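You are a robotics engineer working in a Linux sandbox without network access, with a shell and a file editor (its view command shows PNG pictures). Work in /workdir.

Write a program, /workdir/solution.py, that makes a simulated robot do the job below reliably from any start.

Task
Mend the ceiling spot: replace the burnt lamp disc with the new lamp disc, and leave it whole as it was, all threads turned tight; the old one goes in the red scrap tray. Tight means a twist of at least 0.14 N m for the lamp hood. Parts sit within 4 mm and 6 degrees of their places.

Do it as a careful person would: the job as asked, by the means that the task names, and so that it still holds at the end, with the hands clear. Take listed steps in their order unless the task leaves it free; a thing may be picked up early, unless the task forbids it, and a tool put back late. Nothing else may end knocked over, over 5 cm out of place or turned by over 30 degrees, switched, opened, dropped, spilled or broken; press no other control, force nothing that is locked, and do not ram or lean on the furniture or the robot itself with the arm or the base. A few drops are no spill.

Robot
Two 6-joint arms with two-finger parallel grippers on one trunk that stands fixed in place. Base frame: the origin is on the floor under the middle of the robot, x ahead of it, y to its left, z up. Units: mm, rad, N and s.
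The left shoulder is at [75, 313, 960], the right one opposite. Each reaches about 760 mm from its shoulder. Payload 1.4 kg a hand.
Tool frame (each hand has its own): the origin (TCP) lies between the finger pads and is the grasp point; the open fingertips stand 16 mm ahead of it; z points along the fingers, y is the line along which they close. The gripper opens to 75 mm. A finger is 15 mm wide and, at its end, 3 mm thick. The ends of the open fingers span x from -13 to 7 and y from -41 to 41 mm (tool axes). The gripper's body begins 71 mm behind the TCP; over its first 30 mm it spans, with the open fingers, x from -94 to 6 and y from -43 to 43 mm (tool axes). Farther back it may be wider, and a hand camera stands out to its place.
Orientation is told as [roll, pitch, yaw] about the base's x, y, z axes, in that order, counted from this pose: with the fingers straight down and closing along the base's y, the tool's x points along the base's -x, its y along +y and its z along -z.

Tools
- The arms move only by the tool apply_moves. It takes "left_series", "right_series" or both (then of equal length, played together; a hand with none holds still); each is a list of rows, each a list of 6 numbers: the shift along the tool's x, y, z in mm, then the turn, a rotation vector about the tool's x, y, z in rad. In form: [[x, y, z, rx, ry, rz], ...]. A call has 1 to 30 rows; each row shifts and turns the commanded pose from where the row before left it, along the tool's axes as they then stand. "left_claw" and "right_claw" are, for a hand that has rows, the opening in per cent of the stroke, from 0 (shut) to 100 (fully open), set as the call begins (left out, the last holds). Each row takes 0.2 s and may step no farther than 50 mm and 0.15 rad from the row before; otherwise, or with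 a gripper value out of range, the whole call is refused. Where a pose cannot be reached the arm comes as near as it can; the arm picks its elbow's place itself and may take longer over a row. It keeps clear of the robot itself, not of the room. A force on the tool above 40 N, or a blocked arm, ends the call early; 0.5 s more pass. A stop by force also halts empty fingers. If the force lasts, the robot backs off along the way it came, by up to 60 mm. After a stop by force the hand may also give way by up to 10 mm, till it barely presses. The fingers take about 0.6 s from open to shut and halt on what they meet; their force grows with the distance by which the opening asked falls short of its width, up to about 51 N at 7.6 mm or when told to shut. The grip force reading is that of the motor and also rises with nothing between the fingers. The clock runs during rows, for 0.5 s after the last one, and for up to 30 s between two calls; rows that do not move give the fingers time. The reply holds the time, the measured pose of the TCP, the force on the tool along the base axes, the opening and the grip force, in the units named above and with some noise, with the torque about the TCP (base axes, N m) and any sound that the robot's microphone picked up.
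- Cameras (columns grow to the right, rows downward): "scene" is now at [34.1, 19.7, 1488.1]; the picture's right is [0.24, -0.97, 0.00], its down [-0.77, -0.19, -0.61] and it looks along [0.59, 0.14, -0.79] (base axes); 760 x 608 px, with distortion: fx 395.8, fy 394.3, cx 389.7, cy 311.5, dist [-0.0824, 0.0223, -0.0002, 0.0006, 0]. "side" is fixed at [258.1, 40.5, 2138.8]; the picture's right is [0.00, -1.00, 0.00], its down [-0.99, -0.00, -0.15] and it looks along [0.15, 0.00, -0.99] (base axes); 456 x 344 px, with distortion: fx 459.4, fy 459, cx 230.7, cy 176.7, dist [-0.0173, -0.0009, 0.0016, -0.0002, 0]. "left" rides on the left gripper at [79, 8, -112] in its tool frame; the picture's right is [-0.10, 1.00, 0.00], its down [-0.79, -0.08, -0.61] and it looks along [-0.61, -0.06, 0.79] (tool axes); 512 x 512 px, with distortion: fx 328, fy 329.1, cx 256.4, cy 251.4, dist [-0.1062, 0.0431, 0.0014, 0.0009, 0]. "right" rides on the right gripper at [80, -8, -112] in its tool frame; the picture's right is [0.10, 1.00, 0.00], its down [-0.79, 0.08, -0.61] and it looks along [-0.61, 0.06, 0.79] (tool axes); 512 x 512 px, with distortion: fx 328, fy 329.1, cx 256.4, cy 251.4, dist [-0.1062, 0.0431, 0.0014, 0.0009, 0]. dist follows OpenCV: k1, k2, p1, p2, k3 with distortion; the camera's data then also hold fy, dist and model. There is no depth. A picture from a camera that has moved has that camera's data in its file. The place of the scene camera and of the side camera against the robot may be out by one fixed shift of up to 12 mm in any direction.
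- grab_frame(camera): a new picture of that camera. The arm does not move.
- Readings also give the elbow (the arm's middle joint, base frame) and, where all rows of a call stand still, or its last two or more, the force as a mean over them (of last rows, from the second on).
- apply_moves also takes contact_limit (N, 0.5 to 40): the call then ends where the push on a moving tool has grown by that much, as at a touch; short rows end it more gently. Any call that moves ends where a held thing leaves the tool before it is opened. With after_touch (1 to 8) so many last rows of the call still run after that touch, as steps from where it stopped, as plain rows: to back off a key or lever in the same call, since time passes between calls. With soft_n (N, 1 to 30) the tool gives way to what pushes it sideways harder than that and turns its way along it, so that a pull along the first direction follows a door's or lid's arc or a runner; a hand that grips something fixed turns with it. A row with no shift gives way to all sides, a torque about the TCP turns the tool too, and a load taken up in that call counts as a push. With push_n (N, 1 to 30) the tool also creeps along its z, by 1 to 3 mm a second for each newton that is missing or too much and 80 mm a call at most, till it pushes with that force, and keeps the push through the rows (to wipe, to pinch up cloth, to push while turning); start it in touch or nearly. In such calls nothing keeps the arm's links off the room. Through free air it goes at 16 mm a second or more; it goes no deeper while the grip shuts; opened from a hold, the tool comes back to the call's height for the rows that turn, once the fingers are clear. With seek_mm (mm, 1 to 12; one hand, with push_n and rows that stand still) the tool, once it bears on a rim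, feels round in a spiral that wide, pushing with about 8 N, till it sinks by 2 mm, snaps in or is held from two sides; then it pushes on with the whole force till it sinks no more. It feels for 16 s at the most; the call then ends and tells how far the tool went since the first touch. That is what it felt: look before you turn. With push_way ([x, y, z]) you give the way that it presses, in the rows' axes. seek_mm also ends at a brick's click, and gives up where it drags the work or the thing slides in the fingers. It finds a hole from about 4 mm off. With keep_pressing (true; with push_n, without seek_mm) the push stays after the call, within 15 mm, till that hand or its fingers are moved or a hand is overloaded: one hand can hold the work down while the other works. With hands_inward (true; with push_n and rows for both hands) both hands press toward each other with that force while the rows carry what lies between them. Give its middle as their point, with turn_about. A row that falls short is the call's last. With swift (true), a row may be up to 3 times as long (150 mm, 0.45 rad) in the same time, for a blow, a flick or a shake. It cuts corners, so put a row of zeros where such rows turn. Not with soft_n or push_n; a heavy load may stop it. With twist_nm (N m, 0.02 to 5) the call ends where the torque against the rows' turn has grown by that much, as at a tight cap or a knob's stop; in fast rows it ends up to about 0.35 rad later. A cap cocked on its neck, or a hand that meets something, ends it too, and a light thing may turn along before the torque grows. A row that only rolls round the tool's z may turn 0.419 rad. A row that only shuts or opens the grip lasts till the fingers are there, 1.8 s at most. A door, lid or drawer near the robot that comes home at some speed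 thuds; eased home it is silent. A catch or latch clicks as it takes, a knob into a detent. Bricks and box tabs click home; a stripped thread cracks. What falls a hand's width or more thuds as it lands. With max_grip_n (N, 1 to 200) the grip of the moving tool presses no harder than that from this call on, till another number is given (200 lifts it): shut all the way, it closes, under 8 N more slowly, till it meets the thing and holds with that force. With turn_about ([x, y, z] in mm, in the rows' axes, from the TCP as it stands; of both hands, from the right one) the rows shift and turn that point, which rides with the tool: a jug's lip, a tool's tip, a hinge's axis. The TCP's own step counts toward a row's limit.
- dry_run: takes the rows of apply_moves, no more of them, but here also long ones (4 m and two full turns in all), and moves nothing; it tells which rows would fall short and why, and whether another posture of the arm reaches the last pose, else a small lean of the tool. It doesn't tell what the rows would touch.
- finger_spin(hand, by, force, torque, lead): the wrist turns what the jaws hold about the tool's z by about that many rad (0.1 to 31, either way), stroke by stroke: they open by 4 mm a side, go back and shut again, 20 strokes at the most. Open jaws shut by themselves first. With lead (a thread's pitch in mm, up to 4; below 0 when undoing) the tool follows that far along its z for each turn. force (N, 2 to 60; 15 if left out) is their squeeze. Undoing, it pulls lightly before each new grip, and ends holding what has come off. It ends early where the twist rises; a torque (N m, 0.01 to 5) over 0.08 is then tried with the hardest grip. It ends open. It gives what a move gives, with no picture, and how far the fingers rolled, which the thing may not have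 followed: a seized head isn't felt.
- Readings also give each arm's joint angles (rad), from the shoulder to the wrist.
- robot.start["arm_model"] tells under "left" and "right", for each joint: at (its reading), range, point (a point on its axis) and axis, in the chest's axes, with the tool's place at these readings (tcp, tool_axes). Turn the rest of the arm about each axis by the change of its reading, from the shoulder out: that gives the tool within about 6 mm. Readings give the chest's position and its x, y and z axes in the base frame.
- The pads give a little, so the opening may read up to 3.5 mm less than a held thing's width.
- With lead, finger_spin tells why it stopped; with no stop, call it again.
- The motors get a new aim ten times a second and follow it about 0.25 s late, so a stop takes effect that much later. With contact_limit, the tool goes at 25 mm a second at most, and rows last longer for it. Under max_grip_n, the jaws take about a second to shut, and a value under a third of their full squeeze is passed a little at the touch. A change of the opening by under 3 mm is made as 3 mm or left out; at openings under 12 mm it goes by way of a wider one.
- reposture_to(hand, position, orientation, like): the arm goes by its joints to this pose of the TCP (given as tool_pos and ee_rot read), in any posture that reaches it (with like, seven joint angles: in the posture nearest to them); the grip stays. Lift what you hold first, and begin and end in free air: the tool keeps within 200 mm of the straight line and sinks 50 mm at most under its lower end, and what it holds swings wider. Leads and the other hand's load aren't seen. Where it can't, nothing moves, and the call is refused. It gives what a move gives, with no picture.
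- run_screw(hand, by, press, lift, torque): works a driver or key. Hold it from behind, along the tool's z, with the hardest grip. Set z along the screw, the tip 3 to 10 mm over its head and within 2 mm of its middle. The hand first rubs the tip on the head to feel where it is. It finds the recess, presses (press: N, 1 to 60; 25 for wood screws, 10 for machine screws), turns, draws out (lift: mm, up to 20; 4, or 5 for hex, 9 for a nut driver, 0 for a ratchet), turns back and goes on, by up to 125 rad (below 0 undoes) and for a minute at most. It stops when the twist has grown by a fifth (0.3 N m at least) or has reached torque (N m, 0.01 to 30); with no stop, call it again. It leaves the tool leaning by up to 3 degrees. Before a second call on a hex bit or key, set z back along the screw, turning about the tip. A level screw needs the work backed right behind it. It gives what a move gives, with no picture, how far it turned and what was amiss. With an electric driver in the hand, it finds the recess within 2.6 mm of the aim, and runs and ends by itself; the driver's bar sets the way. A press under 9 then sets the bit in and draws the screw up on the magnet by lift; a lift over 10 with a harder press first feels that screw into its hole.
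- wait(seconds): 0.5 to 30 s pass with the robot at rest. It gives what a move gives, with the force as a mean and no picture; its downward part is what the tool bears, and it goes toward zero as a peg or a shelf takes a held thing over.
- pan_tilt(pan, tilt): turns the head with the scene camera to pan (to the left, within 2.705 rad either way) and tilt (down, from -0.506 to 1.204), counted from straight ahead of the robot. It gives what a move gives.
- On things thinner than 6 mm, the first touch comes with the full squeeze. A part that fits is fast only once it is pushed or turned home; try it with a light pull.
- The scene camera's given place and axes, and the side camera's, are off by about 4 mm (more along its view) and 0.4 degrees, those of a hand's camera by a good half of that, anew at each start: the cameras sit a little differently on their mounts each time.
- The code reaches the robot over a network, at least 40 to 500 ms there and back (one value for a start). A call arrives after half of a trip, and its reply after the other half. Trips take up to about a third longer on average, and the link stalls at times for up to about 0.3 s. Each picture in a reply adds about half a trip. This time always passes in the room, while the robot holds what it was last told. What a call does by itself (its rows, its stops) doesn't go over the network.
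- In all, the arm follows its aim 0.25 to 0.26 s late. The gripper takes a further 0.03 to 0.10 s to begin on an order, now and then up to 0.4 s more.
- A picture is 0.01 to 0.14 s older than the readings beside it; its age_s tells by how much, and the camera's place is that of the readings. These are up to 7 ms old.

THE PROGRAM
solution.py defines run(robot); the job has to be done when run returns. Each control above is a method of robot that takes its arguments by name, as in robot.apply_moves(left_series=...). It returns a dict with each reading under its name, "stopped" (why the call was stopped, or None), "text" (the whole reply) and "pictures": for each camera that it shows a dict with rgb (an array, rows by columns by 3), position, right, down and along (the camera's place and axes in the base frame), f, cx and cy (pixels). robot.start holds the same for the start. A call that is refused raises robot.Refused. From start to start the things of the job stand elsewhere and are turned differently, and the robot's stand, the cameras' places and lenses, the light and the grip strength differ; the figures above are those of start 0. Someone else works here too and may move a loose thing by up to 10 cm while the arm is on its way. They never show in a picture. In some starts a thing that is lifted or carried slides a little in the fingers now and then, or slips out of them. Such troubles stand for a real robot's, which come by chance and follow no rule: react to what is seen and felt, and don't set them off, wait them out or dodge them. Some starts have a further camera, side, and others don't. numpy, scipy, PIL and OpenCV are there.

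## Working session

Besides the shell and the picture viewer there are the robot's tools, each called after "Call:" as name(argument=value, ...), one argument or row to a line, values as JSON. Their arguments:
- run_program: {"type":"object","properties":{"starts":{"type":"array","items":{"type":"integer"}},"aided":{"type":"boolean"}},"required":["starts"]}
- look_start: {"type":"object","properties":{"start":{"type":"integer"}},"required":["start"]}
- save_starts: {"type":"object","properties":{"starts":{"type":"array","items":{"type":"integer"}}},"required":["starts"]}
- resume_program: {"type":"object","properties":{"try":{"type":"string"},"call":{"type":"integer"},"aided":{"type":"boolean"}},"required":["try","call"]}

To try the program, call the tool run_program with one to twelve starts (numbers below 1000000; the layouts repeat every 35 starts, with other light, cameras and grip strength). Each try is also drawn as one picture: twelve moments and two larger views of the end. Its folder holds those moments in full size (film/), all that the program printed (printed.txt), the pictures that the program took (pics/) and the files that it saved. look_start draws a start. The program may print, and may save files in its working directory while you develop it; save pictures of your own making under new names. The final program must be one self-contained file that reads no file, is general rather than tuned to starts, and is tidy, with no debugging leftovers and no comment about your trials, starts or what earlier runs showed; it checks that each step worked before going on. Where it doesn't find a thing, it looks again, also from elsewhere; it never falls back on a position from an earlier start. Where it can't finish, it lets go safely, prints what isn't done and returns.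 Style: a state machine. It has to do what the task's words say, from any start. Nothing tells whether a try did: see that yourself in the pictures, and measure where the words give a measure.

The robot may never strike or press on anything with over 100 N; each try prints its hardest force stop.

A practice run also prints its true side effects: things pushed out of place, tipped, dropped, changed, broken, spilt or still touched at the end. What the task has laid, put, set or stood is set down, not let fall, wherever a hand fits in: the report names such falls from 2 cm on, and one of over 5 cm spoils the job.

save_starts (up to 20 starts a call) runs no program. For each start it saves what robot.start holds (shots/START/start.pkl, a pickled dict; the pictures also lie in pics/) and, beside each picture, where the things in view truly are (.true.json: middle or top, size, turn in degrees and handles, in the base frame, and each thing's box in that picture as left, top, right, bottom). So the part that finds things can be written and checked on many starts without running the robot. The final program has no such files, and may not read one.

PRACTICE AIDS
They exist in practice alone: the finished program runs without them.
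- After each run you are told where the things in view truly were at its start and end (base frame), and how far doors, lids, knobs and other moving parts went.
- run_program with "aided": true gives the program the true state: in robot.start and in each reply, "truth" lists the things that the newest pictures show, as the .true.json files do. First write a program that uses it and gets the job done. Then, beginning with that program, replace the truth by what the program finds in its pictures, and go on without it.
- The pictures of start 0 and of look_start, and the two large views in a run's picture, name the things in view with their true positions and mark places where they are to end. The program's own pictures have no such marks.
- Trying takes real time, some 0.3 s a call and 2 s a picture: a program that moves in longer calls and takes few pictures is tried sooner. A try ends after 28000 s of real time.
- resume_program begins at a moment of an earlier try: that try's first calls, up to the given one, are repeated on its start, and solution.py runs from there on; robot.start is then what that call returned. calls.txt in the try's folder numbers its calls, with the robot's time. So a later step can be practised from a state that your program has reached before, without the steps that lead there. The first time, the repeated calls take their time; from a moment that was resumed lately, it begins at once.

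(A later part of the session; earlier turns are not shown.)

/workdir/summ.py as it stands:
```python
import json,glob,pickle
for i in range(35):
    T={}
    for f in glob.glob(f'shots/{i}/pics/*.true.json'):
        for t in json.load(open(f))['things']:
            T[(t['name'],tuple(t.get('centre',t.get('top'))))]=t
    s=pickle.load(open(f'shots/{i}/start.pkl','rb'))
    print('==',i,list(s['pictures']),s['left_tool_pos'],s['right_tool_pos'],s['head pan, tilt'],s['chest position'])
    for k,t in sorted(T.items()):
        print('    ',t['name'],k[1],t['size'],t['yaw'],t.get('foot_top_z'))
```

View /workdir/pics/m1.png

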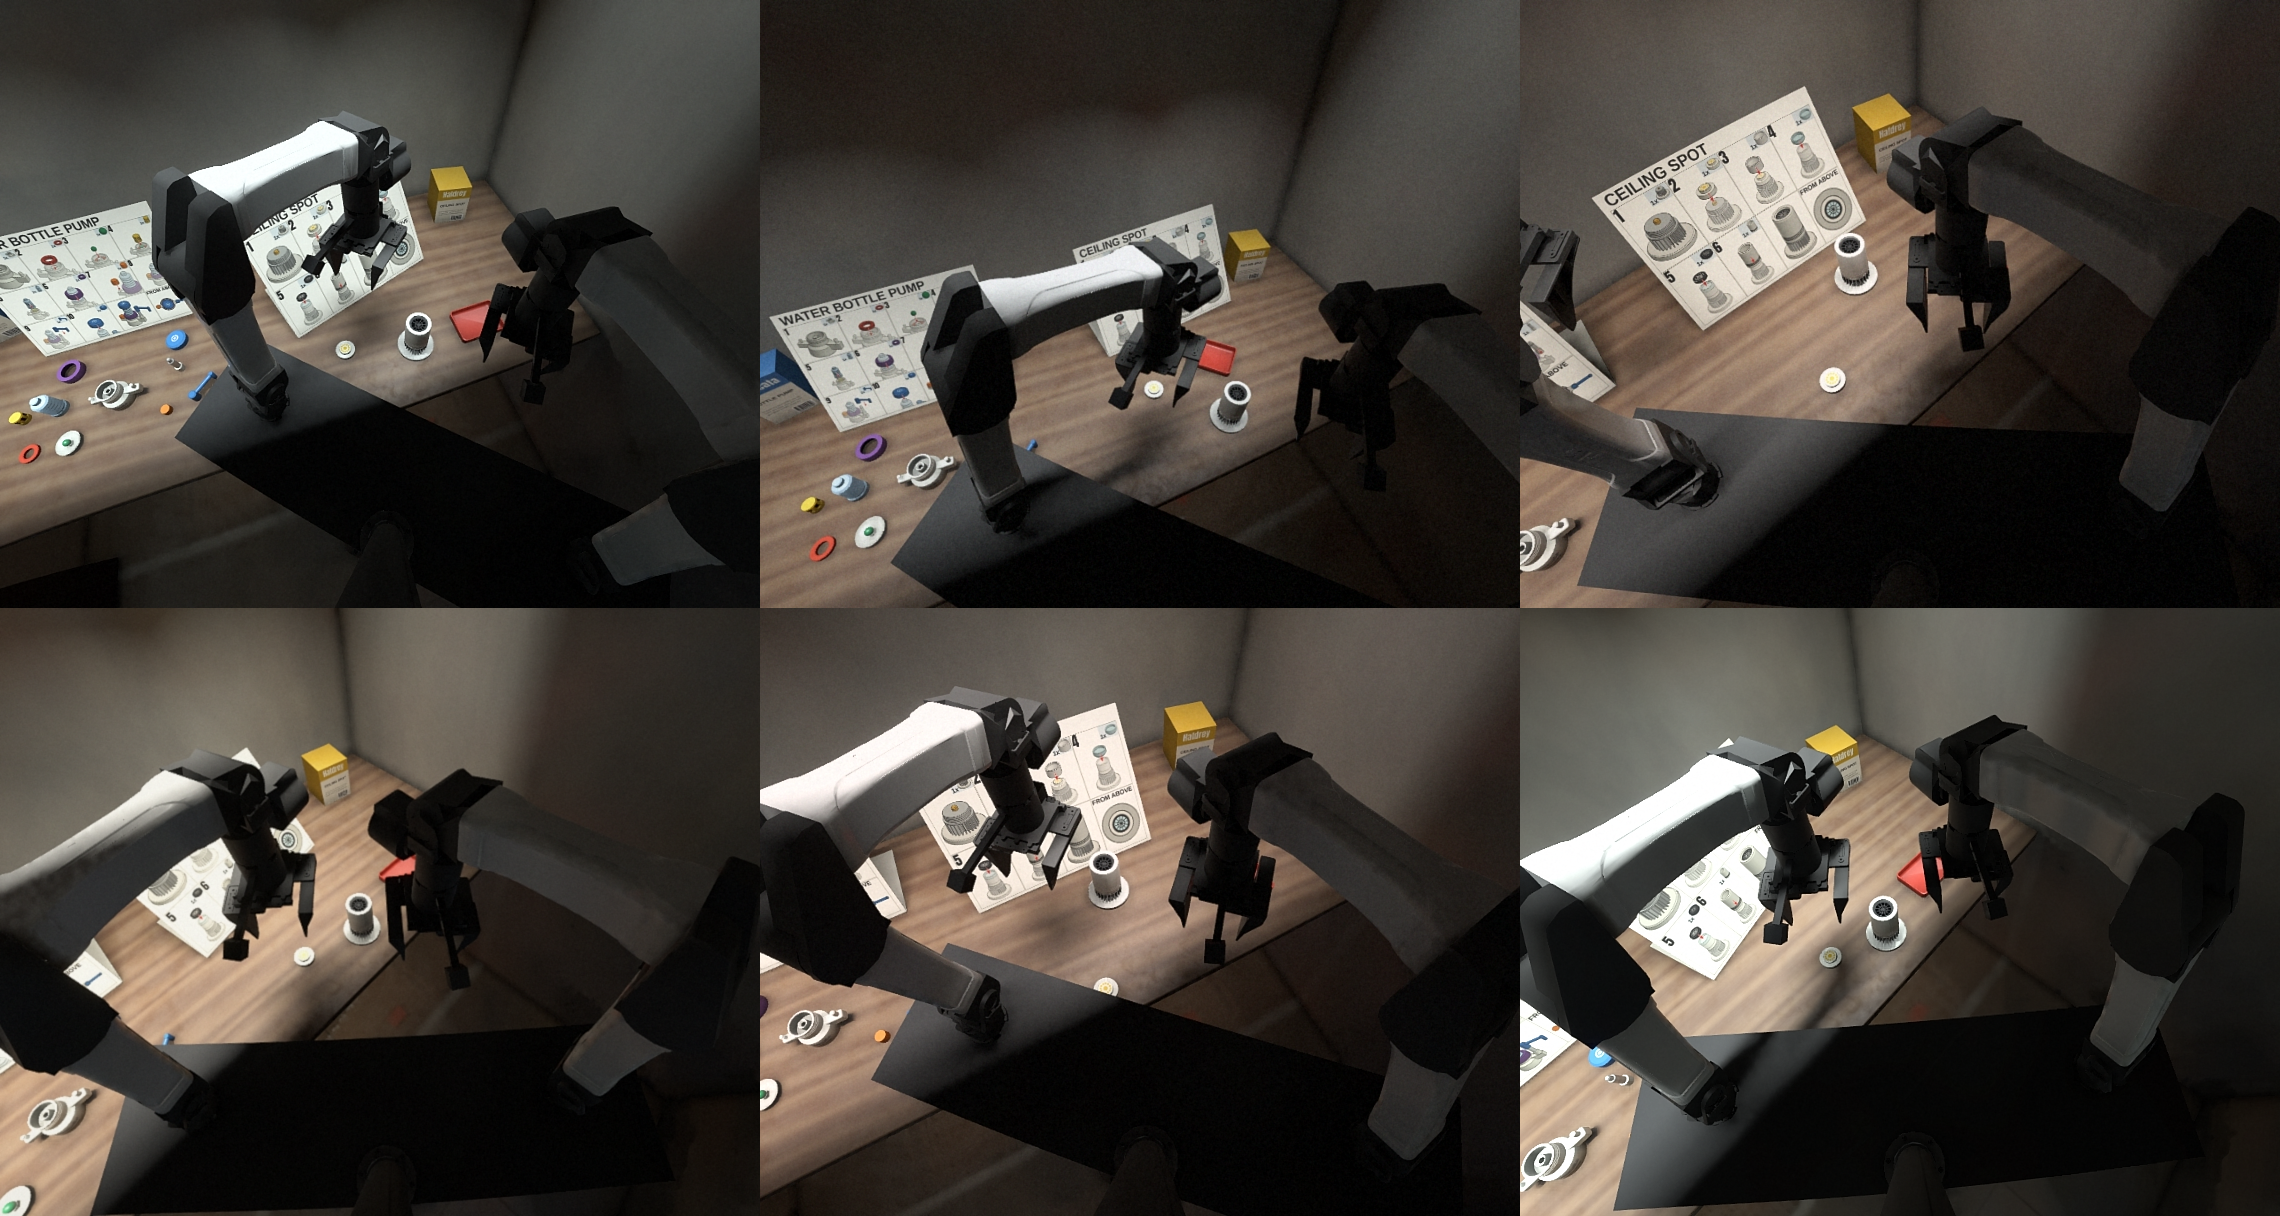

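View /workdir/pics/leaf.png

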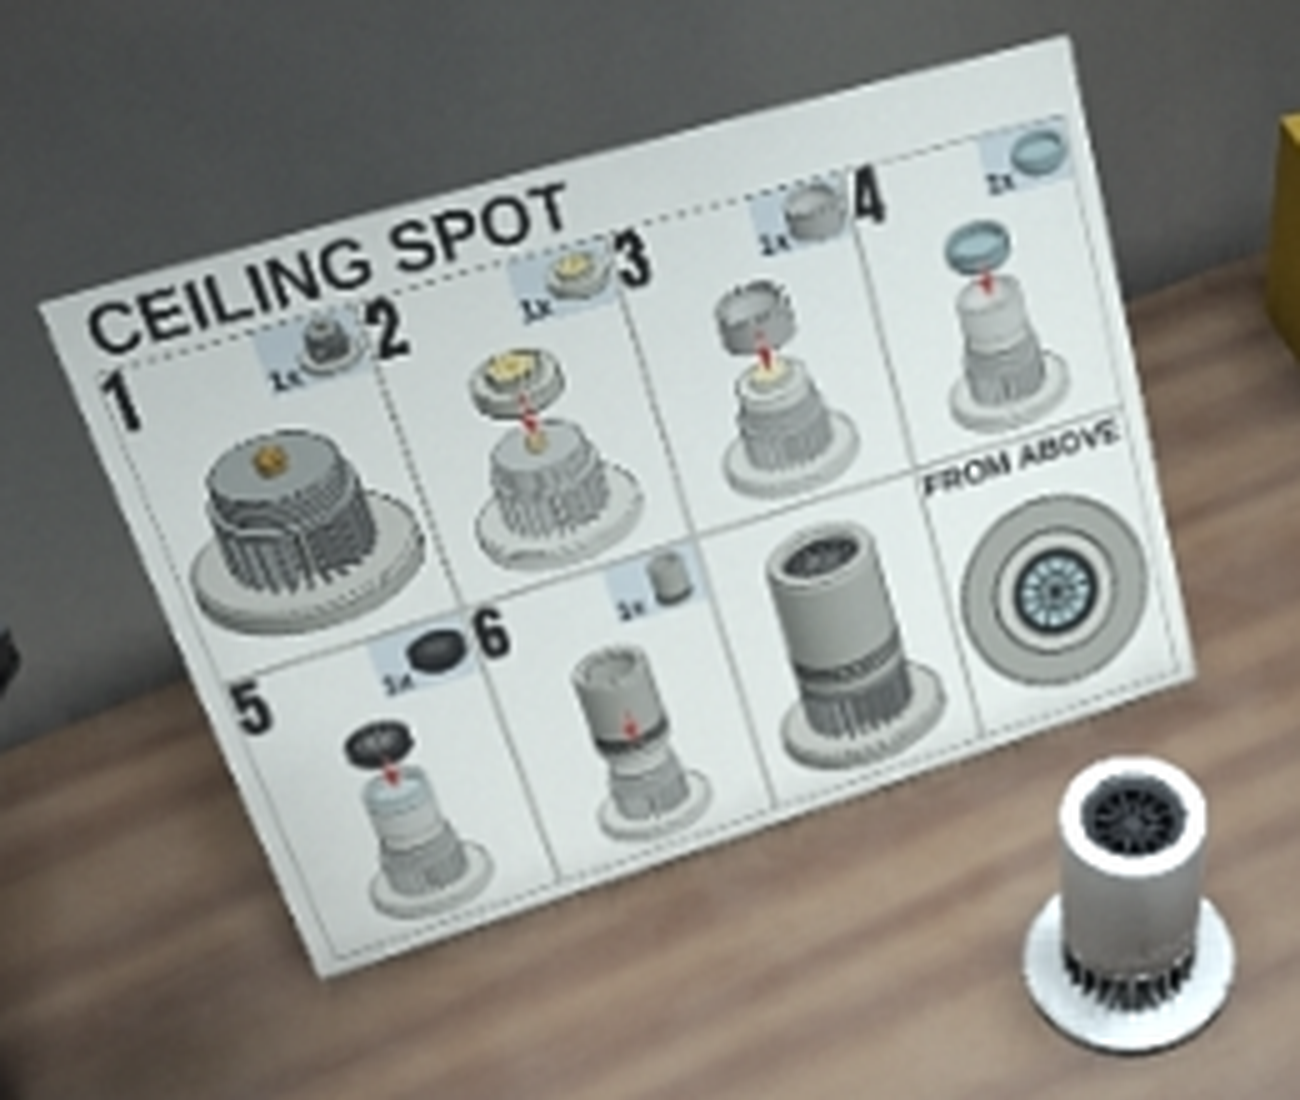

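```bash
cd /workdir; cat > kin_probe.py <<'E'
import pickle,numpy as np
from scipy.spatial.transform import Rotation as Ro
np.set_printoptions(precision=3,suppress=True,linewidth=150)
def rebase(m,q):
    P=np.array(m['point'],float);A=np.array(m['axis'],float);t=np.array(m['tcp'],float);R=np.array(m['tool_axes']).T
    for i in range(7):
        if not A[i].any(): continue
        r=Ro.from_rotvec(A[i]/np.linalg.norm(A[i])*(q[i]-m['at'][i])).as_matrix()
        P[i+1:]=(P[i+1:]-P[i])@r.T+P[i];A[i+1:]=A[i+1:]@r.T;t=r@(t-P[i])+P[i];R=r@R
    return P,A,t,R
for s in (0,8):
  S=pickle.load(open(f'shots/{s}/start.pkl','rb'))
  for h in ('left','right'):
    P,A,t,R=rebase(S['arm_model'][h],[0,0,0,np.pi/2,np.pi/2,np.pi/2,0])
    print(s,h);print(np.c_[P,A]);print(t,R.ravel())
E
python3 kin_probe.py
cat > solution.py <<'E'
import numpy as np, os, time
def run(robot):
    print(os.getcwd(), os.listdir('.'), os.path.exists('/workdir/summ.py'), os.cpu_count())
    print([a for a in dir(robot) if not a.startswith('_')])
    t=time.time()
    r=robot.apply_moves(left_series=[[0,0,-20,0,0,0]]*2)
    print(time.time()-t, list(r), list(r['pictures']))
    print(r['text'])
    print(r.get('truth'))
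    for k in range(3):
        t=time.time()
        r=robot.apply_moves(left_series=[[0,0,0,0,0,0]])
        print(time.time()-t,r['clock'],r['left_tool_pos'],r['left_ee_rot'],r['left_ft_force'])
    for k in range(8):
        r=robot.apply_moves(left_series=[[0,1,0,0,0,0]])
        print(r['clock'],r['left_tool_pos'],r['left_ee_rot'],r['left_ft_force'])
    for k in range(8):
        r=robot.apply_moves(left_series=[[0,-1,0,0,0,0]])
        print(r['clock'],r['left_tool_pos'],r['left_ee_rot'],r['left_ft_force'])
    t=time.time()
    r=robot.grab_frame(camera='left')
    print(time.time()-t, list(r), list(r['pictures']))
    print(r['text']); print(r.get('truth'))
    r=robot.dry_run(left_series=[[-300,0,0,0,0,0],[-300,0,0,0,0,0]])
    print(r)
    r=robot.pan_tilt(pan=0.2,tilt=1.0)
    print(list(r), list(r['pictures']))
    r=robot.wait(seconds=0.5)
    print(r['text'])
E
```

```text
0 left
[[ 60.    300.    -40.9     0.      0.     -1.   ]
 [ 80.012 299.915   0.     -0.      1.      0.   ]
 [ 80.012 299.915   0.      0.      0.      0.   ]
 [ 79.993 299.97  263.959  -0.      1.     -0.   ]
 [324.974 299.99  324.018  -0.      1.      0.   ]
 [364.501 299.991 250.025   1.      0.      0.   ]
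 [324.981 299.99  214.718  -0.      0.      1.   ]]
[280.928 299.986  83.701] [-1.  0.  0.  0.  1. -0. -0. -0. -1.]
0 right
[[  60.    -300.     -40.9      0.       0.       1.   ]
 [  79.99  -299.999    0.      -0.       1.       0.   ]
 [  79.99  -299.999    0.       0.       0.       0.   ]
 [  80.003 -299.936  263.972   -0.       1.      -0.   ]
 [ 325.055 -299.932  324.019   -0.       1.       0.   ]
 [ 364.562 -299.969  249.967   -1.      -0.      -0.   ]
 [ 325.017 -299.937  214.716    0.      -0.      -1.   ]]
[ 281.04  -299.959   83.734] [-1. -0.  0.  0.  1. -0.  0. -0. -1.]
8 left
[[ 60.    300.    -40.9     0.      0.     -1.   ]
 [ 79.985 300.032   0.     -0.      1.      0.   ]
 [ 79.985 300.032   0.      0.      0.      0.   ]
 [ 80.033 299.985 264.019  -0.      1.     -0.   ]
 [325.019 299.917 323.979  -0.      1.     -0.   ]
 [364.528 299.992 250.021   1.      0.     -0.   ]
 [324.964 300.007 214.679   0.     -0.      1.   ]]
[280.951 300.004  83.742] [-1.  0. -0.  0.  1.  0.  0.  0. -1.]
8 right
[[  60.    -300.     -40.9      0.       0.       1.   ]
 [  80.    -299.937    0.       0.       1.       0.   ]
 [  80.    -299.937    0.       0.       0.       0.   ]
 [  79.985 -299.956  263.949    0.       1.       0.   ]
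 [ 325.021 -299.997  323.982    0.       1.       0.   ]
 [ 364.496 -300.073  250.069   -1.       0.      -0.   ]
 [ 324.984 -300.057  214.681    0.       0.      -1.   ]]
[ 281.04  -300.015   83.686] [-1.  0.  0.  0.  1.  0. -0.  0. -1.]
```

Call:
run_program(
  starts=[0],
  aided=true,
)

```text
start 0: the program ran to its end; ended at 20 s after 24 calls; force stops 0; side effects: none; picture: runs/003_start0/film.png
truly, at the start (base frame, mm): spot lamp base middle [477.0, 114.0, 769.0], turned 31.0 degrees; new lamp disc middle [326.0, 23.0, 749.0], turned 172.0 degrees; frosted lens middle [477.0, 114.0, 830.0], turned 31.0 degrees; louvre middle [477.0, 114.0, 841.0], turned 31.0 degrees; lamp hood middle [477.0, 114.0, 817.0], turned 31.0 degrees; red scrap tray top [544.0, -148.0, 744.0], turned -45.0 degrees; press top middle [163.0, 530.0, 750.0], turned -45.0 degrees; riser pipe middle [110.0, 470.0, 770.0], turned -45.0 degrees; leaflet middle [183.0, 749.0, 873.0], turned -45.0 degrees; pump body middle [-13.0, 550.0, 769.0], turned -45.0 degrees; scrap tray middle [544.0, -148.0, 751.0], turned -45.0 degrees; leaflet middle [586.0, 344.0, 873.0], turned -52.0 degrees
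truly, at the end (base frame, mm): spot lamp base middle [477.0, 114.0, 769.0], turned 31.0 degrees; new lamp disc middle [326.0, 23.0, 749.0], turned 172.0 degrees; frosted lens middle [477.0, 114.0, 830.0], turned 31.0 degrees; louvre middle [477.0, 114.0, 841.0], turned 31.0 degrees; lamp hood middle [477.0, 114.0, 817.0], turned 31.0 degrees; red scrap tray top [544.0, -148.0, 744.0], turned -45.0 degrees; press top middle [163.0, 530.0, 750.0], turned -45.0 degrees; riser pipe middle [110.0, 470.0, 770.0], turned -45.0 degrees; leaflet middle [183.0, 749.0, 873.0], turned -45.0 degrees; pump body middle [-13.0, 550.0, 769.0], turned -45.0 degrees; scrap tray middle [544.0, -148.0, 751.0], turned -45.0 degrees; leaflet middle [586.0, 344.0, 873.0], turned -52.0 degrees
e': [47.0, 47.0, 17.0], 'yaw': 31.0, 'tilt': 0, 'foot_top_z': [822.0, 839.0]}, {'name': 'louvre', 'centre': [477.0, 114.0, 841.0], 'size': [47.0, 47.0, 16.0], 'yaw': 31.0, 'tilt': 0, 'foot_top_z': [833.0, 849.0]}, {'name': 'lamp hood', 'centre': [477.0, 114.0, 817.0], 'size': [58.0, 58.0, 73.0], 'yaw': 31.0, 'tilt': 0, 'foot_top_z': [780.0, 853.0]}, {'name': 'red scrap tray', 'top': [544.0, -148.0, 744.0], 'size': [110.0, 80.0], 'yaw': -45.0}, {'name': 'press top', 'centre': [163.0, 530.0, 750.0], 'size': [52.0, 52.0, 20.0], 'yaw': -45.0, 'tilt': 0, 'foot_top_z': [740.0, 760.0]}, {'name': 'riser pipe', 'centre': [110.0, 470.0, 770.0], 'size': [19.0, 19.0, 60.0], 'yaw': -45.0, 'tilt': 0, 'foot_top_z': [740.0, 800.0]}, {'name': 'leaflet', 'centre': [183.0, 749.0, 873.0], 'size': [420.0, 193.0, 265.0], 'yaw': -45.0, 'tilt': 0, 'foot_top_z': [740.0, 1005.0]}, {'name': 'pump body', 'centre': [-13.0, 550.0, 769.0], 'size': [115.0, 68.0, 58.0], 'yaw': -45.0, 'tilt': 0, 'foot_top_z': [740.0, 798.0]}, {'name':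 'scrap tray', 'centre': [544.0, -148.0, 751.0], 'size': [120.0, 90.0, 22.0], 'yaw': -45.0, 'tilt': 0, 'foot_top_z': [740.0, 762.0]}, {'name': 'leaflet', 'centre': [586.0, 344.0, 873.0], 'size': [420.0, 193.0, 265.0], 'yaw': -52.0, 'tilt': 0, 'foot_top_z': [740.0, 1005.0]}], 'pictures': {}}
['stopped', 'text', 'clock', 'left_tool_pos', 'left_ee_rot', 'left_ft_force', 'left_ft_torque', 'left_finger_gap', 'left_grasp_force', 'left_joint angles', 'left_elbow', 'right_tool_pos', 'right_ee_rot', 'right_ft_force', 'right_ft_torque', 'right_finger_gap', 'right_grasp_force', 'right_joint angles', 'right_elbow', 'chest position', 'chest axes', 'head pan, tilt', 'truth', 'pictures'] []
clock: 20.0
left_tool_pos: [238.6, 492.8, 1019.0]
left_ee_rot: [0.007, -0.004, 0.012]
left_ft_force: [1.2, 1.2, 1.4]
left_mean force: [0.66, 0.81, 1.04]
left_ft_torque: [0.0, -0.01, -0.02]
left_finger_gap: 74.9
left_grasp_force: 0.1
left_joint angles: [-0.712, 0.089, 0.0, 1.576, 1.47, 1.574, -0.702]
left_elbow: [93.0, 327.9, 1223.2]
right_tool_pos: [253.6, -92.0, 1021.7]
right_ee_rot: [0.009, 0.008, 0.017]
right_ft_force: [-0.5, 0.0, 0.6]
right_mean force: [-0.19, 0.07, -0.34]
right_ft_torque: [0.01, 0.0, -0.03]
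right_finger_gap: 74.9
right_grasp_force: 0.0
right_joint angles: [0.716, 0.182, 0.0, 1.461, 1.499, 1.559, 0.698]
right_elbow: [111.0, -256.0, 1220.0]
chest position: [-0.1, 0.2, 959.9]
chest axes: [[1.0, 0.0, 0.0], [0.0, 1.0, 0.0], [0.0, 0.0, 1.0]]
head pan, tilt: [0.199, 0.998]
```

```bash
cd /workdir; ls -R runs/003_start0; cut -c1-420 runs/003_start0/printed.txt | grep -v "^right_\|^left_\|^chest\|^head"; head -5 runs/003_start0/calls.txt
```

```text
runs/003_start0:
calls.txt
film
film.png
pics
printed.txt
solution.py

runs/003_start0/film:
00_0s.png
01_0s.png
02_5s.png
03_5s.png
04_5s.png
05_10s.png
06_10s.png
07_16s.png
08_16s.png
09_16s.png
10_20s.png
11_20s.png

runs/003_start0/pics:
000_left.json
000_left.png
000_right.json
000_right.png
000_scene.json
000_scene.png
000_side.json
000_side.png
024_left.json
024_left.png
/workdir/runs/003_start0 ['.link', 'solution.py', 'printed.txt', 'pics'] True 2
['Refused', 'start']
0.5519537925720215 ['stopped', 'text', 'clock', 'left_tool_pos', 'left_ee_rot', 'left_ft_force', 'left_ft_torque', 'left_finger_gap', 'left_grasp_force', 'left_joint angles', 'left_elbow', 'right_tool_pos', 'right_ee_rot', 'right_ft_force', 'right_ft_torque', 'right_finger_gap', 'right_grasp_force', 'right_joint angles', 'right_elbow', "left joints allow a turn about the tool's z of", 'chest position', 'chest axes', 
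clock: 1.0
left joints allow a turn about the tool's z of: [1.396, -2.967]
[{'name': 'spot lamp base', 'centre': [477.0, 114.0, 769.0], 'size': [90.0, 90.0, 58.0], 'yaw': 31.0, 'tilt': 0, 'foot_top_z': [740.0, 798.0]}, {'name': 'new lamp disc', 'centre': [326.0, 23.0, 749.0], 'size': [47.0, 47.0, 18.0], 'yaw': 172.0, 'tilt': 0, 'foot_top_z': [740.0, 758.0]}, {'name': 'frosted lens', 'centre': [477.0, 114.0, 830.0], 'size': [47.0, 47.0, 17.0], 'yaw': 31.0, 'tilt': 0, 'foot_top_z': [822.0, 83
0.39505791664123535 1.9 [238.9, 489.1, 1019.8] [0.009, -0.005, 0.01] [-1.9, -0.7, -1.5]
0.4029042720794678 2.7 [238.9, 489.1, 1019.9] [0.009, -0.005, 0.01] [-0.8, -1.5, -1.8]
0.4043276309967041 3.5 [238.9, 489.1, 1019.9] [0.009, -0.005, 0.01] [-1.3, -0.6, -0.6]
4.4 [238.6, 489.5, 1019.6] [0.009, -0.004, 0.01] [-2.1, -1.1, -1.1]
5.3 [238.5, 489.7, 1019.6] [0.009, -0.004, 0.012] [-1.3, -1.7, -0.8]
6.1 [238.3, 490.0, 1019.3] [0.007, -0.003, 0.014] [-1.5, -0.6, -1.7]
7.0 [238.0, 490.6, 1019.0] [0.007, -0.002, 0.014] [-1.1, -1.2, -1.6]
7.8 [237.3, 491.8, 1018.8] [0.005, 0.0, 0.016] [-0.8, -2.1, -1.7]
8.7 [237.3, 491.9, 1018.8] [0.005, 0.0, 0.016] [-1.1, -2.6, -1.2]
9.6 [237.9, 493.6, 1019.4] [0.007, -0.004, 0.017] [-1.5, -2.4, -1.0]
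10.5 [237.6, 494.1, 1019.3] [0.007, -0.002, 0.016] [-0.4, -0.2, -0.9]
11.3 [237.7, 494.2, 1019.2] [0.007, -0.004, 0.016] [-1.2, -0.4, -1.3]
12.2 [237.8, 494.2, 1019.2] [0.009, -0.004, 0.016] [0.3, -1.2, -0.5]
13.0 [238.0, 494.0, 1019.2] [0.009, -0.004, 0.016] [-0.7, -1.1, -0.3]
13.8 [238.6, 493.5, 1019.2] [0.009, -0.004, 0.014] [0.0, 0.1, 0.9]
14.7 [238.6, 493.4, 1019.2] [0.007, -0.004, 0.014] [-0.3, 0.3, 0.1]
15.5 [238.9, 493.2, 1019.2] [0.009, -0.004, 0.012] [0.2, 0.5, -0.2]
16.4 [239.0, 493.0, 1019.2] [0.009, -0.004, 0.012] [0.5, 0.1, 0.4]
17.3 [239.0, 493.0, 1019.1] [0.009, -0.004, 0.012] [-0.2, 0.8, 1.1]
0.5475265979766846 ['stopped', 'text', 'taken', 'truth', 'pictures'] ['left']
taken
[{'name': 'spot lamp base', 'centre': [477.0, 114.0, 769.0], 'size': [90.0, 90.0, 58.0], 'yaw': 31.0, 'tilt': 0, 'foot_top_z': [740.0, 798.0]}, {'name': 'new lamp disc', 'centre': [326.0, 23.0, 749.0], 'size': [47.0, 47.0, 18.0], 'yaw': 172.0, 'tilt': 0, 'foot_top_z': [740.0, 758.0]}, {'name': 'frosted lens', 'centre': [477.0, 114.0, 830.0], 'size': [47.0, 47.0, 17.0], 'yaw': 31.0, 'tilt': 0, 'foot_top_z': [822.0, 83
{'stopped': None, 'text': 'left hand would fall short: row 1, 2 (row 1: joint 4 at its end (1 is at the shoulder); short by 211.0 mm and 0.0 rad; no clear posture reaches the last pose from here)', 'left hand would fall short': 'row 1, 2 (row 1: joint 4 at its end (1 is at the shoulder); short by 211.0 mm and 0.0 rad; no clear posture reaches the last pose from here)', 'truth': [{'name': 'spot lamp base', 'centre': [
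['stopped', 'text', 'clock', 'left_tool_pos', 'left_ee_rot', 'left_ft_force', 'left_ft_torque', 'left_finger_gap', 'left_grasp_force', 'left_joint angles', 'left_elbow', 'right_tool_pos', 'right_ee_rot', 'right_ft_force', 'right_ft_torque', 'right_finger_gap', 'right_grasp_force', 'right_joint angles', 'right_elbow', 'chest position', 'chest axes', 'head pan, tilt', 'truth', 'pictures'] []
clock: 20.0
1 1.0 s apply_moves
2 1.9 s apply_moves
3 2.7 s apply_moves
4 3.5 s apply_moves
5 4.4 s apply_moves
```

```bash
mkdir -p /workdir/dev; cd /workdir/dev; cat > lib0.py <<'E'
import numpy as np, time, pickle
from scipy.spatial.transform import Rotation
np.set_printoptions(precision=3,suppress=True,linewidth=170)
DOWN=np.diag([-1.,1.,-1.])
def rot(v): return Rotation.from_rotvec(np.asarray(v,float)).as_matrix()
def rotvec(R): return Rotation.from_matrix(R).as_rotvec()
def rpy(a): return Rotation.from_euler('xyz',a).as_matrix()@DOWN
def tool(yaw,lean=0.): return rot([0,0,yaw])@rot([0,-lean,0])@DOWN
QREF=np.array([0,0,np.pi/2,np.pi/2,np.pi/2,0])
LO=np.array([-2.58309,-1.53589,0.03491,-1.53589,0.03491,-2.05949]);HI=np.array([3.01942,2.05949,3.05433,1.53589,3.10669,2.05949])
def chain(side,q):
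    s=1 if side=='left' else -1
    P=np.array([[60,0,0],[80,0,0],[80,0,264],[325,0,324],[325,0,250],[325,0,215],[281,0,83.7]],float)+[0,300*s,960]
    A=np.array([[0,0,-s],[0,1,0],[0,1,0],[0,1,0],[s,0,0],[0,0,s]],float);R=DOWN
    for i in range(6):
        r=rot(A[i]*(q[i]-QREF[i]));P[i+1:]=(P[i+1:]-P[i])@r.T+P[i];A[i+1:]=A[i+1:]@r.T;R=r@R
    return P,A,R
def fk(side,q):
    P,A,R=chain(side,q);return P[-1],R
def ik(side,p,R,q):
    q=np.array(q,float)
    for _ in range(40):
        P,A,Rc=chain(side,q)
        e=np.r_[(p-P[-1])/200,rotvec(R@Rc.T)]
        if np.abs(e).max()<1e-5: break
        J=np.r_[np.cross(A,P[-1]-P[:6]).T/200,A.T]
        d=np.linalg.solve(J.T@J+1e-5*np.eye(6),J.T@e)
        q=np.clip(q+d*min(1,.4/np.abs(d).max()),LO,HI)
    return q,np.abs(e).max()<1e-3
class Arm:
    def __init__(s,W,side):
        s.W=W;s.side=side;s.sync()
    def get(s,k): return s.W.last[s.side+'_'+k]
    @property
    def p(s): return np.array(s.get('tool_pos'))
    @property
    def R(s): return rpy(s.get('ee_rot'))
    @property
    def q(s): return np.delete(np.array(s.get('joint angles')),2)
    def sync(s): s.pc,s.Rc=s.p,s.R
    def rows(s,poses,step=35.,turn=.12):
        out=[]
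        for p,R in poses:
            w=rotvec(s.Rc.T@R);d=p-s.pc
            n=max(1,int(np.ceil(max(np.linalg.norm(d)/step,np.linalg.norm(w)/turn))))
            for k in range(n):
                out.append([float(x) for x in np.r_[s.Rc.T@d/n,w/n]]);s.Rc=s.Rc@rot(w/n)
            s.pc=np.array(p,float)
        return out
    def play(s,rows,claw=None,**kw):
        for i in range(0,len(rows),30):
            a={s.side+'_series':rows[i:i+30]}
            if claw is not None:a[s.side+'_claw']=claw
            r=s.W.call('apply_moves',**a,**kw)
            if r['stopped']:
                print('STOP',r['stopped']);s.sync();break
        return r
    def go(s,p,R,claw=None,step=35.,turn=.12,**kw):
        return s.play(s.rows([(np.array(p,float),R)],step,turn),claw,**kw)
    def still(s,n=1,claw=None,**kw): return s.play([[0]*6]*n,claw,**kw)
    def show(s,t=''):
        print(t,s.side,s.W.last['clock'],'p',s.p,'rpy',s.get('ee_rot'),'cmd',s.pc,'F',s.get('ft_force'),'T',s.get('ft_torque'),'gap',s.get('finger_gap'),s.get('grasp_force'))
class World:
    def __init__(s,robot):
        s.robot=robot;s.last=robot.start;s.truth=robot.start.get('truth');s.n=0;s.log=[]
        s.L=Arm(s,'left');s.Rr=Arm(s,'right')
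    def call(s,name,**kw):
        r=getattr(s.robot,name)(**kw);s.n+=1
        if 'clock' in r:s.last=r
        if 'truth' in r:s.truth=r['truth']
        extra=[l for l in r['text'].split('\n') if not l.startswith(('left_','right_','chest','head','clock','left joints','right joints','taken'))]
        if extra:print(s.n,name,extra)
        return r
    def grab(s,c):
        p=s.call('grab_frame',camera=c)['pictures'][c];print('pic',s.n,c);return p
    def true(s,name):
        for t in s.truth or []:
            if t['name']==name:return t
    def tell(s):
        for t in s.truth or []:
            if 'centre' in t and not any(w in t['name'] for w in('leaflet','tray','pump','press','riser','spout','vent')):print('   ',t['name'],t['centre'],t['size'],'yaw',t['yaw'],'tilt',t['tilt'],t['foot_top_z'])
E
cat > e1.py <<'E'
def run(robot):
    W=World(robot);L=W.L
    c=np.array(W.true('spot lamp base')['centre']);c[2]=0
    yaw=np.arctan2(c[1]-300,c[0]-60)
    R=tool(yaw)
    L.go(c+[0,0,930],R);L.show();W.grab('left')
    L.go(c+[0,0,885],R);L.show();W.grab('left');W.grab('scene')
    u=np.array([np.cos(yaw),np.sin(yaw),0])
    L.go(c-u*60+[0,0,885],R);L.show();W.grab('left')
    L.go(c-u*70+[0,0,800],R);L.show();W.grab('left')
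    L.go(c-u*60+[0,0,885],R);L.show()
    L.go(c+[0,0,885],R);L.show();W.grab('left')
    d=np.array(W.true('new lamp disc')['centre']);d[2]=0
    L.go(d+[0,0,885],R);L.go(d+[0,0,800],R);L.show();W.grab('left');W.grab('scene')
E
cat lib0.py e1.py > ../solution.py
cat > mont.py <<'E'
import sys,glob
from PIL import Image,ImageDraw
# usage: mont.py out cols scale files...
out,cols,sc=sys.argv[1],int(sys.argv[2]),float(sys.argv[3]);fs=sys.argv[4:]
ims=[Image.open(f).convert('RGB') for f in fs]
ims=[im.resize((int(im.width*sc),int(im.height*sc)),Image.LANCZOS) for im in ims]
w=max(i.width for i in ims);h=max(i.height for i in ims)
M=Image.new('RGB',(w*cols,h*((len(ims)+cols-1)//cols)))
for k,(im,f) in enumerate(zip(ims,fs)):
    ImageDraw.Draw(im).text((3,3),f.split('/')[-1],fill=(0,255,0));M.paste(im,(k%cols*w,k//cols*h))
M.save(out)
E
```

```text
(no output)
```

Call:
run_program(
  starts=[1],
  aided=true,
)

```text
start 1: the program ran to its end; ended at 12 s after 16 calls; force stops 0; side effects: none; picture: runs/004_start1/film.png
truly, at the start (base frame, mm): spot lamp base middle [350.0, 112.0, 769.0], turned -92.0 degrees; new lamp disc middle [260.0, 262.0, 749.0], turned -88.0 degrees; frosted lens middle [350.0, 112.0, 830.0], turned -92.0 degrees; louvre middle [350.0, 112.0, 841.0], turned -92.0 degrees; lamp hood middle [350.0, 112.0, 817.0], turned -92.0 degrees; red scrap tray top [474.0, -7.0, 744.0], turned -45.0 degrees; leaflet middle [468.0, 379.0, 873.0], turned -27.0 degrees; scrap tray middle [474.0, -7.0, 751.0], turned -45.0 degrees
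truly, at the end (base frame, mm): spot lamp base middle [350.0, 112.0, 769.0], turned -92.0 degrees; new lamp disc middle [260.0, 262.0, 749.0], turned -88.0 degrees; frosted lens middle [350.0, 112.0, 830.0], turned -92.0 degrees; louvre middle [350.0, 112.0, 841.0], turned -92.0 degrees; lamp hood middle [350.0, 112.0, 817.0], turned -92.0 degrees; red scrap tray top [474.0, -7.0, 744.0], turned -45.0 degrees; leaflet middle [468.0, 379.0, 873.0], turned -27.0 degrees; scrap tray middle [474.0, -7.0, 751.0], turned -45.0 degrees; spout middle [28.0, 521.0, 754.0], turned -5.0 degrees; riser pipe middle [39.0, 612.0, 770.0], turned -45.0 degrees; vent cap middle [-57.0, 566.0, 748.0], turned -45.0 degrees; press top middle [92.0, 672.0, 750.0], turned -45.0 degrees
 left 1.6 p [342.4 114.9 931.5] rpy [-0.005, 0.014, -0.555] cmd [350. 112. 930.] F [-2.5, 1.7, -0.6] T [0.03, 0.0, 0.01] gap 75.1 0.1
pic 2 left
 left 2.9 p [346.8 113.1 893. ] rpy [-0.005, 0.002, -0.569] cmd [350. 112. 885.] F [0.0, -0.3, 0.4] T [0.0, 0.05, 0.02] gap 75.1 0.0
pic 4 left
pic 5 scene
 left 4.3 p [296.3 145.8 885.5] rpy [-0.005, 0.026, -0.569] cmd [299.654 144.638 885.   ] F [0.9, -1.1, 0.5] T [-0.01, -0.03, 0.03] gap 75.1 0.0
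pic 7 left
 left 5.8 p [285.4 151.2 807.8] rpy [-0.005, 0.014, -0.571] cmd [291.263 150.078 800.   ] F [-0.3, 0.0, 1.4] T [0.0, 0.01, 0.0] gap 75.1 0.1
pic 9 left
 left 7.2 p [301.2 142.3 877.9] rpy [-0.005, -0.007, -0.571] cmd [299.654 144.638 885.   ] F [-0.3, -1.7, -1.0] T [0.0, -0.01, -0.01] gap 75.1 0.2
 left 8.2 p [351.2 110.8 886.1] rpy [-0.005, -0.03, -0.571] cmd [350. 112. 885.] F [-1.9, 0.2, 0.1] T [0.03, 0.06, 0.02] gap 75.1 0.1
pic 12 left
 left 11.3 p [256.4 263.4 804.3] rpy [-0.007, 0.016, -0.572] cmd [260. 262. 800.] F [-0.1, -0.4, 0.1] T [0.05, 0.02, 0.01] gap 75.1 0.1
pic 15 left
pic 16 scene
```

```bash
cd /workdir; ls runs/004_start1/pics/*.png; python3 dev/mont.py pics/m.png 3 1.2 $(ls runs/004_start1/pics/*_left.png | tail -6)
```

```text
runs/004_start1/pics/000_left.png
runs/004_start1/pics/000_right.png
runs/004_start1/pics/000_scene.png
runs/004_start1/pics/000_side.png
runs/004_start1/pics/002_left.png
runs/004_start1/pics/004_left.png
runs/004_start1/pics/005_scene.png
runs/004_start1/pics/007_left.png
runs/004_start1/pics/009_left.png
runs/004_start1/pics/013_left.png
runs/004_start1/pics/016_left.png
runs/004_start1/pics/017_scene.png
```

View /workdir/pics/m.png

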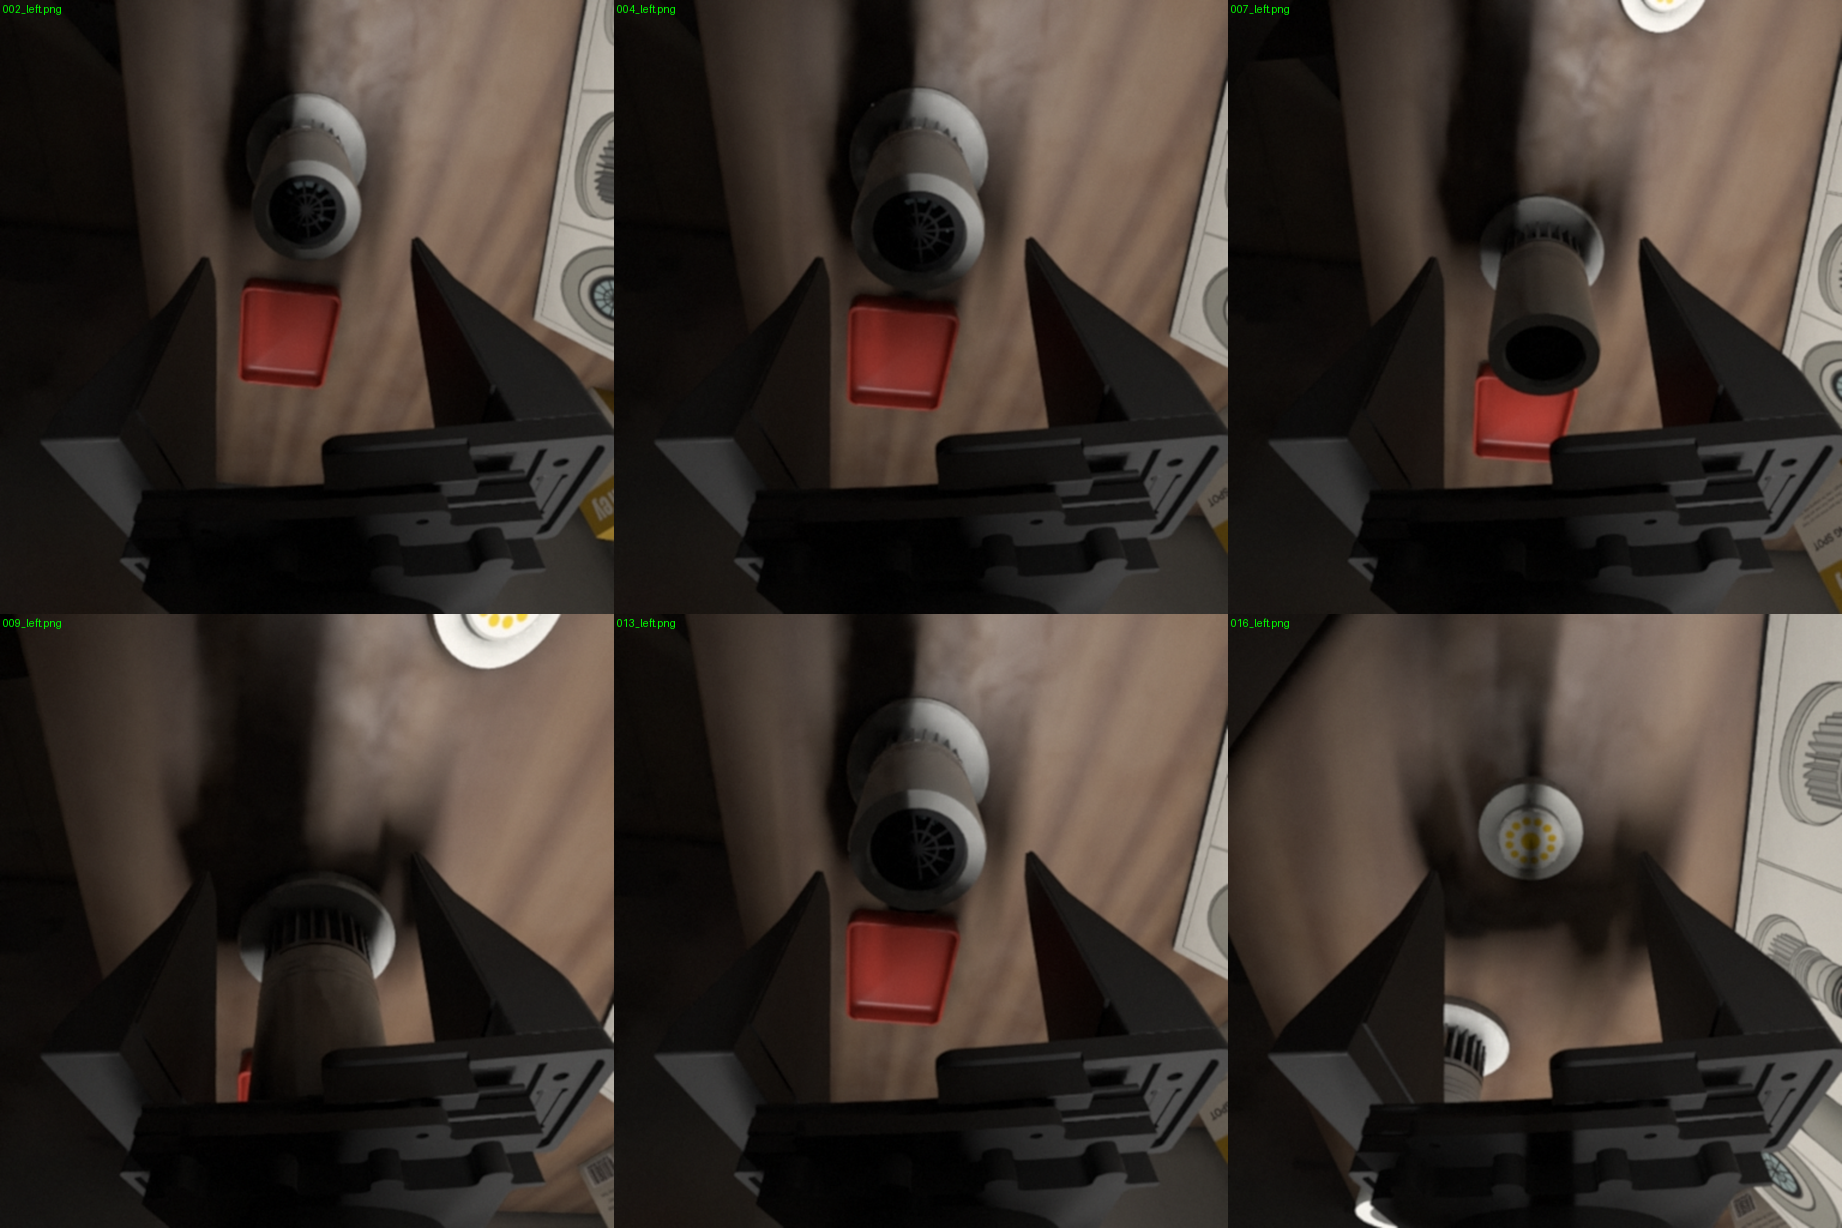

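```bash
cd /workdir/dev; cat > e2.py <<'E'
def servo(A,p,R,n=3):
    for k in range(n):
        A.go(A.pc+(p-A.p)*.8,rot(rotvec(R@A.R.T)*.8)@A.Rc)
def run(robot):
    W=World(robot);L=W.L
    c=np.array(W.true('spot lamp base')['centre']);c[2]=0
    yaw=np.arctan2(c[1]-300,c[0]-60)
    R=tool(yaw)
    L.go(c+[0,0,900],R);servo(L,c+[0,0,900],R);L.show();W.grab('left')
    L.go(L.pc+[0,0,-65],L.Rc,step=15);servo(L,c+[0,0,835],R);L.show();W.grab('left');W.tell()
    L.still(1,claw=0);L.show();W.grab('left');W.tell()
    r=W.call('finger_spin',hand='left',by=-1.5,force=25,lead=-2);L.sync();L.show();W.grab('left');W.tell()
    print(r['text'])
E
cat lib0.py e2.py > ../solution.py
```

```text
(no output)
```

Call:
run_program(
  starts=[1],
  aided=true,
)

```text
start 1: the program ran to its end; ended at 17 s after 14 calls; force stops 0; side effects: none; picture: runs/005_start1/film.png
truly, at the start (base frame, mm): spot lamp base middle [350.0, 112.0, 769.0], turned -92.0 degrees; new lamp disc middle [260.0, 262.0, 749.0], turned -88.0 degrees; frosted lens middle [350.0, 112.0, 830.0], turned -92.0 degrees; louvre middle [350.0, 112.0, 841.0], turned -92.0 degrees; lamp hood middle [350.0, 112.0, 817.0], turned -92.0 degrees; red scrap tray top [474.0, -7.0, 744.0], turned -45.0 degrees; leaflet middle [468.0, 379.0, 873.0], turned -27.0 degrees; scrap tray middle [474.0, -7.0, 751.0], turned -45.0 degrees
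truly, at the end (base frame, mm): spot lamp base middle [350.0, 103.0, 769.0], turned -9.0 degrees; new lamp disc middle [260.0, 262.0, 749.0], turned -88.0 degrees; frosted lens middle [351.0, 102.0, 830.0], turned -9.0 degrees; louvre middle [351.0, 102.0, 841.0], turned -9.0 degrees; lamp hood middle [350.0, 103.0, 817.0], turned -8.0 degrees; red scrap tray top [474.0, -7.0, 744.0], turned -45.0 degrees; scrap tray middle [474.0, -7.0, 751.0], turned -45.0 degrees; leaflet middle [468.0, 379.0, 873.0], turned -27.0 degrees
50.0, 112.0, 769.0] [90.0, 90.0, 58.0] yaw -92.0 tilt 0 [740.0, 798.0]
    new lamp disc [260.0, 262.0, 749.0] [47.0, 47.0, 18.0] yaw -88.0 tilt 0 [740.0, 758.0]
    frosted lens [350.0, 112.0, 830.0] [47.0, 47.0, 17.0] yaw -92.0 tilt 0 [822.0, 839.0]
    louvre [350.0, 112.0, 841.0] [47.0, 47.0, 16.0] yaw -92.0 tilt 0 [833.0, 849.0]
    lamp hood [350.0, 112.0, 817.0] [58.0, 58.0, 73.0] yaw -92.0 tilt 0 [780.0, 853.0]
 left 10.3 p [349.7 110.9 832.4] rpy [-0.005, 0.0, -0.571] cmd [347.12 113.36 831.08] F [0.9, 0.8, 1.1] T [-0.13, 0.07, 0.0] gap 56.8 56.0
pic 12 left
    spot lamp base [352.0, 115.0, 769.0] [90.0, 90.0, 58.0] yaw -92.0 tilt 0 [740.0, 799.0]
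    new lamp disc [260.0, 262.0, 749.0] [47.0, 47.0, 18.0] yaw -88.0 tilt 0 [740.0, 758.0]
    frosted lens [352.0, 115.0, 830.0] [47.0, 47.0, 17.0] yaw -92.0 tilt 0 [822.0, 839.0]
    louvre [352.0, 115.0, 841.0] [47.0, 47.0, 16.0] yaw -92.0 tilt 0 [833.0, 849.0]
    lamp hood [352.0, 115.0, 817.0] [58.0, 58.0, 73.0] yaw -92.0 tilt 0 [780.0, 854.0]
13 finger_spin ['fingers rolled: -1.501', 'strokes: 2']
 left 17.1 p [354.9 106.6 831.6] rpy [0.023, 0.005, 0.918] cmd [354.9 106.6 831.6] F [1.5, -0.7, -0.5] T [-0.03, 0.01, -0.01] gap 72.2 0.0
pic 14 left
    spot lamp base [350.0, 103.0, 769.0] [90.0, 90.0, 58.0] yaw -9.0 tilt 0 [740.0, 798.0]
    new lamp disc [260.0, 262.0, 749.0] [47.0, 47.0, 18.0] yaw -88.0 tilt 0 [740.0, 758.0]
    frosted lens [351.0, 102.0, 830.0] [47.0, 47.0, 17.0] yaw -9.0 tilt 0 [822.0, 839.0]
    louvre [351.0, 102.0, 841.0] [47.0, 47.0, 16.0] yaw -9.0 tilt 0 [833.0, 849.0]
    lamp hood [350.0, 103.0, 817.0] [58.0, 58.0, 73.0] yaw -8.0 tilt 0 [780.0, 853.0]
clock: 17.1
left_tool_pos: [354.9, 106.6, 831.6]
left_ee_rot: [0.023, 0.005, 0.918]
left_ft_force: [1.5, -0.7, -0.5]
left_mean force: [1.33, -1.11, 0.08]
left_ft_torque: [-0.03, 0.01, -0.01]
left_finger_gap: 72.2
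left_grasp_force: 0.0
left_joint angles: [0.457, 0.483, 0.0, 1.831, 0.848, 1.571, 1.377]
left_elbow: [188.0, 236.9, 1194.0]
right_tool_pos: [264.6, -66.5, 1003.9]
right_ee_rot: [-0.005, -0.009, 0.014]
right_ft_force: [0.3, 0.3, -0.3]
right_mean force: [0.05, -0.03, -0.04]
right_ft_torque: [0.0, 0.0, -0.01]
right_finger_gap: 75.1
right_grasp_force: 0.1
right_joint angles: [0.761, 0.271, 0.0, 1.421, 1.447, 1.581, 0.745]
right_elbow: [126.1, -236.9, 1214.0]
chest position: [0.1, 0.1, 960.0]
chest axes: [[1.0, 0.0, 0.0], [0.0, 1.0, 0.0], [0.0, 0.0, 1.0]]
head pan, tilt: [0.447, 1.035]
fingers rolled: -1.501
strokes: 2
```

```bash
cd /workdir/dev; cat > e3.py <<'E'
def servo(A,p,R,n=3):
    for k in range(n):
        A.go(A.pc+(p-A.p)*.8,rot(rotvec(R@A.R.T)*.8)@A.Rc)
def brief(W):
    W.grab('left')
    print('   ',[(t['name'][-5:],t['centre'],t['yaw'],t['tilt']) for t in W.truth if t['name'] in('spot lamp base','lamp hood','louvre')])
def run(robot):
    W=World(robot);L=W.L
    c=np.array(W.true('spot lamp base')['centre']);c[2]=0
    yaw=np.arctan2(c[1]-300,c[0]-60)
    R=tool(yaw-.7)
    L.go(c+[0,0,900],R);servo(L,c+[0,0,900],R)
    L.go(L.pc+[0,0,-65],L.Rc,step=15);servo(L,c+[0,0,835],R)
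    for k in range(4):
        L.still(1,claw=0);L.show();brief(W)
        r=L.play([[0]*6]*3+[[0,0,0,0,0,-.1]]*14,push_n=12);L.sync();L.show();brief(W)
        L.still(1,claw=100);L.show();brief(W)
        p=L.p.copy();p[2]=835
        L.go(p,R);servo(L,p,R,2)
E
cat lib0.py e3.py > ../solution.py
```

```text
(no output)
```

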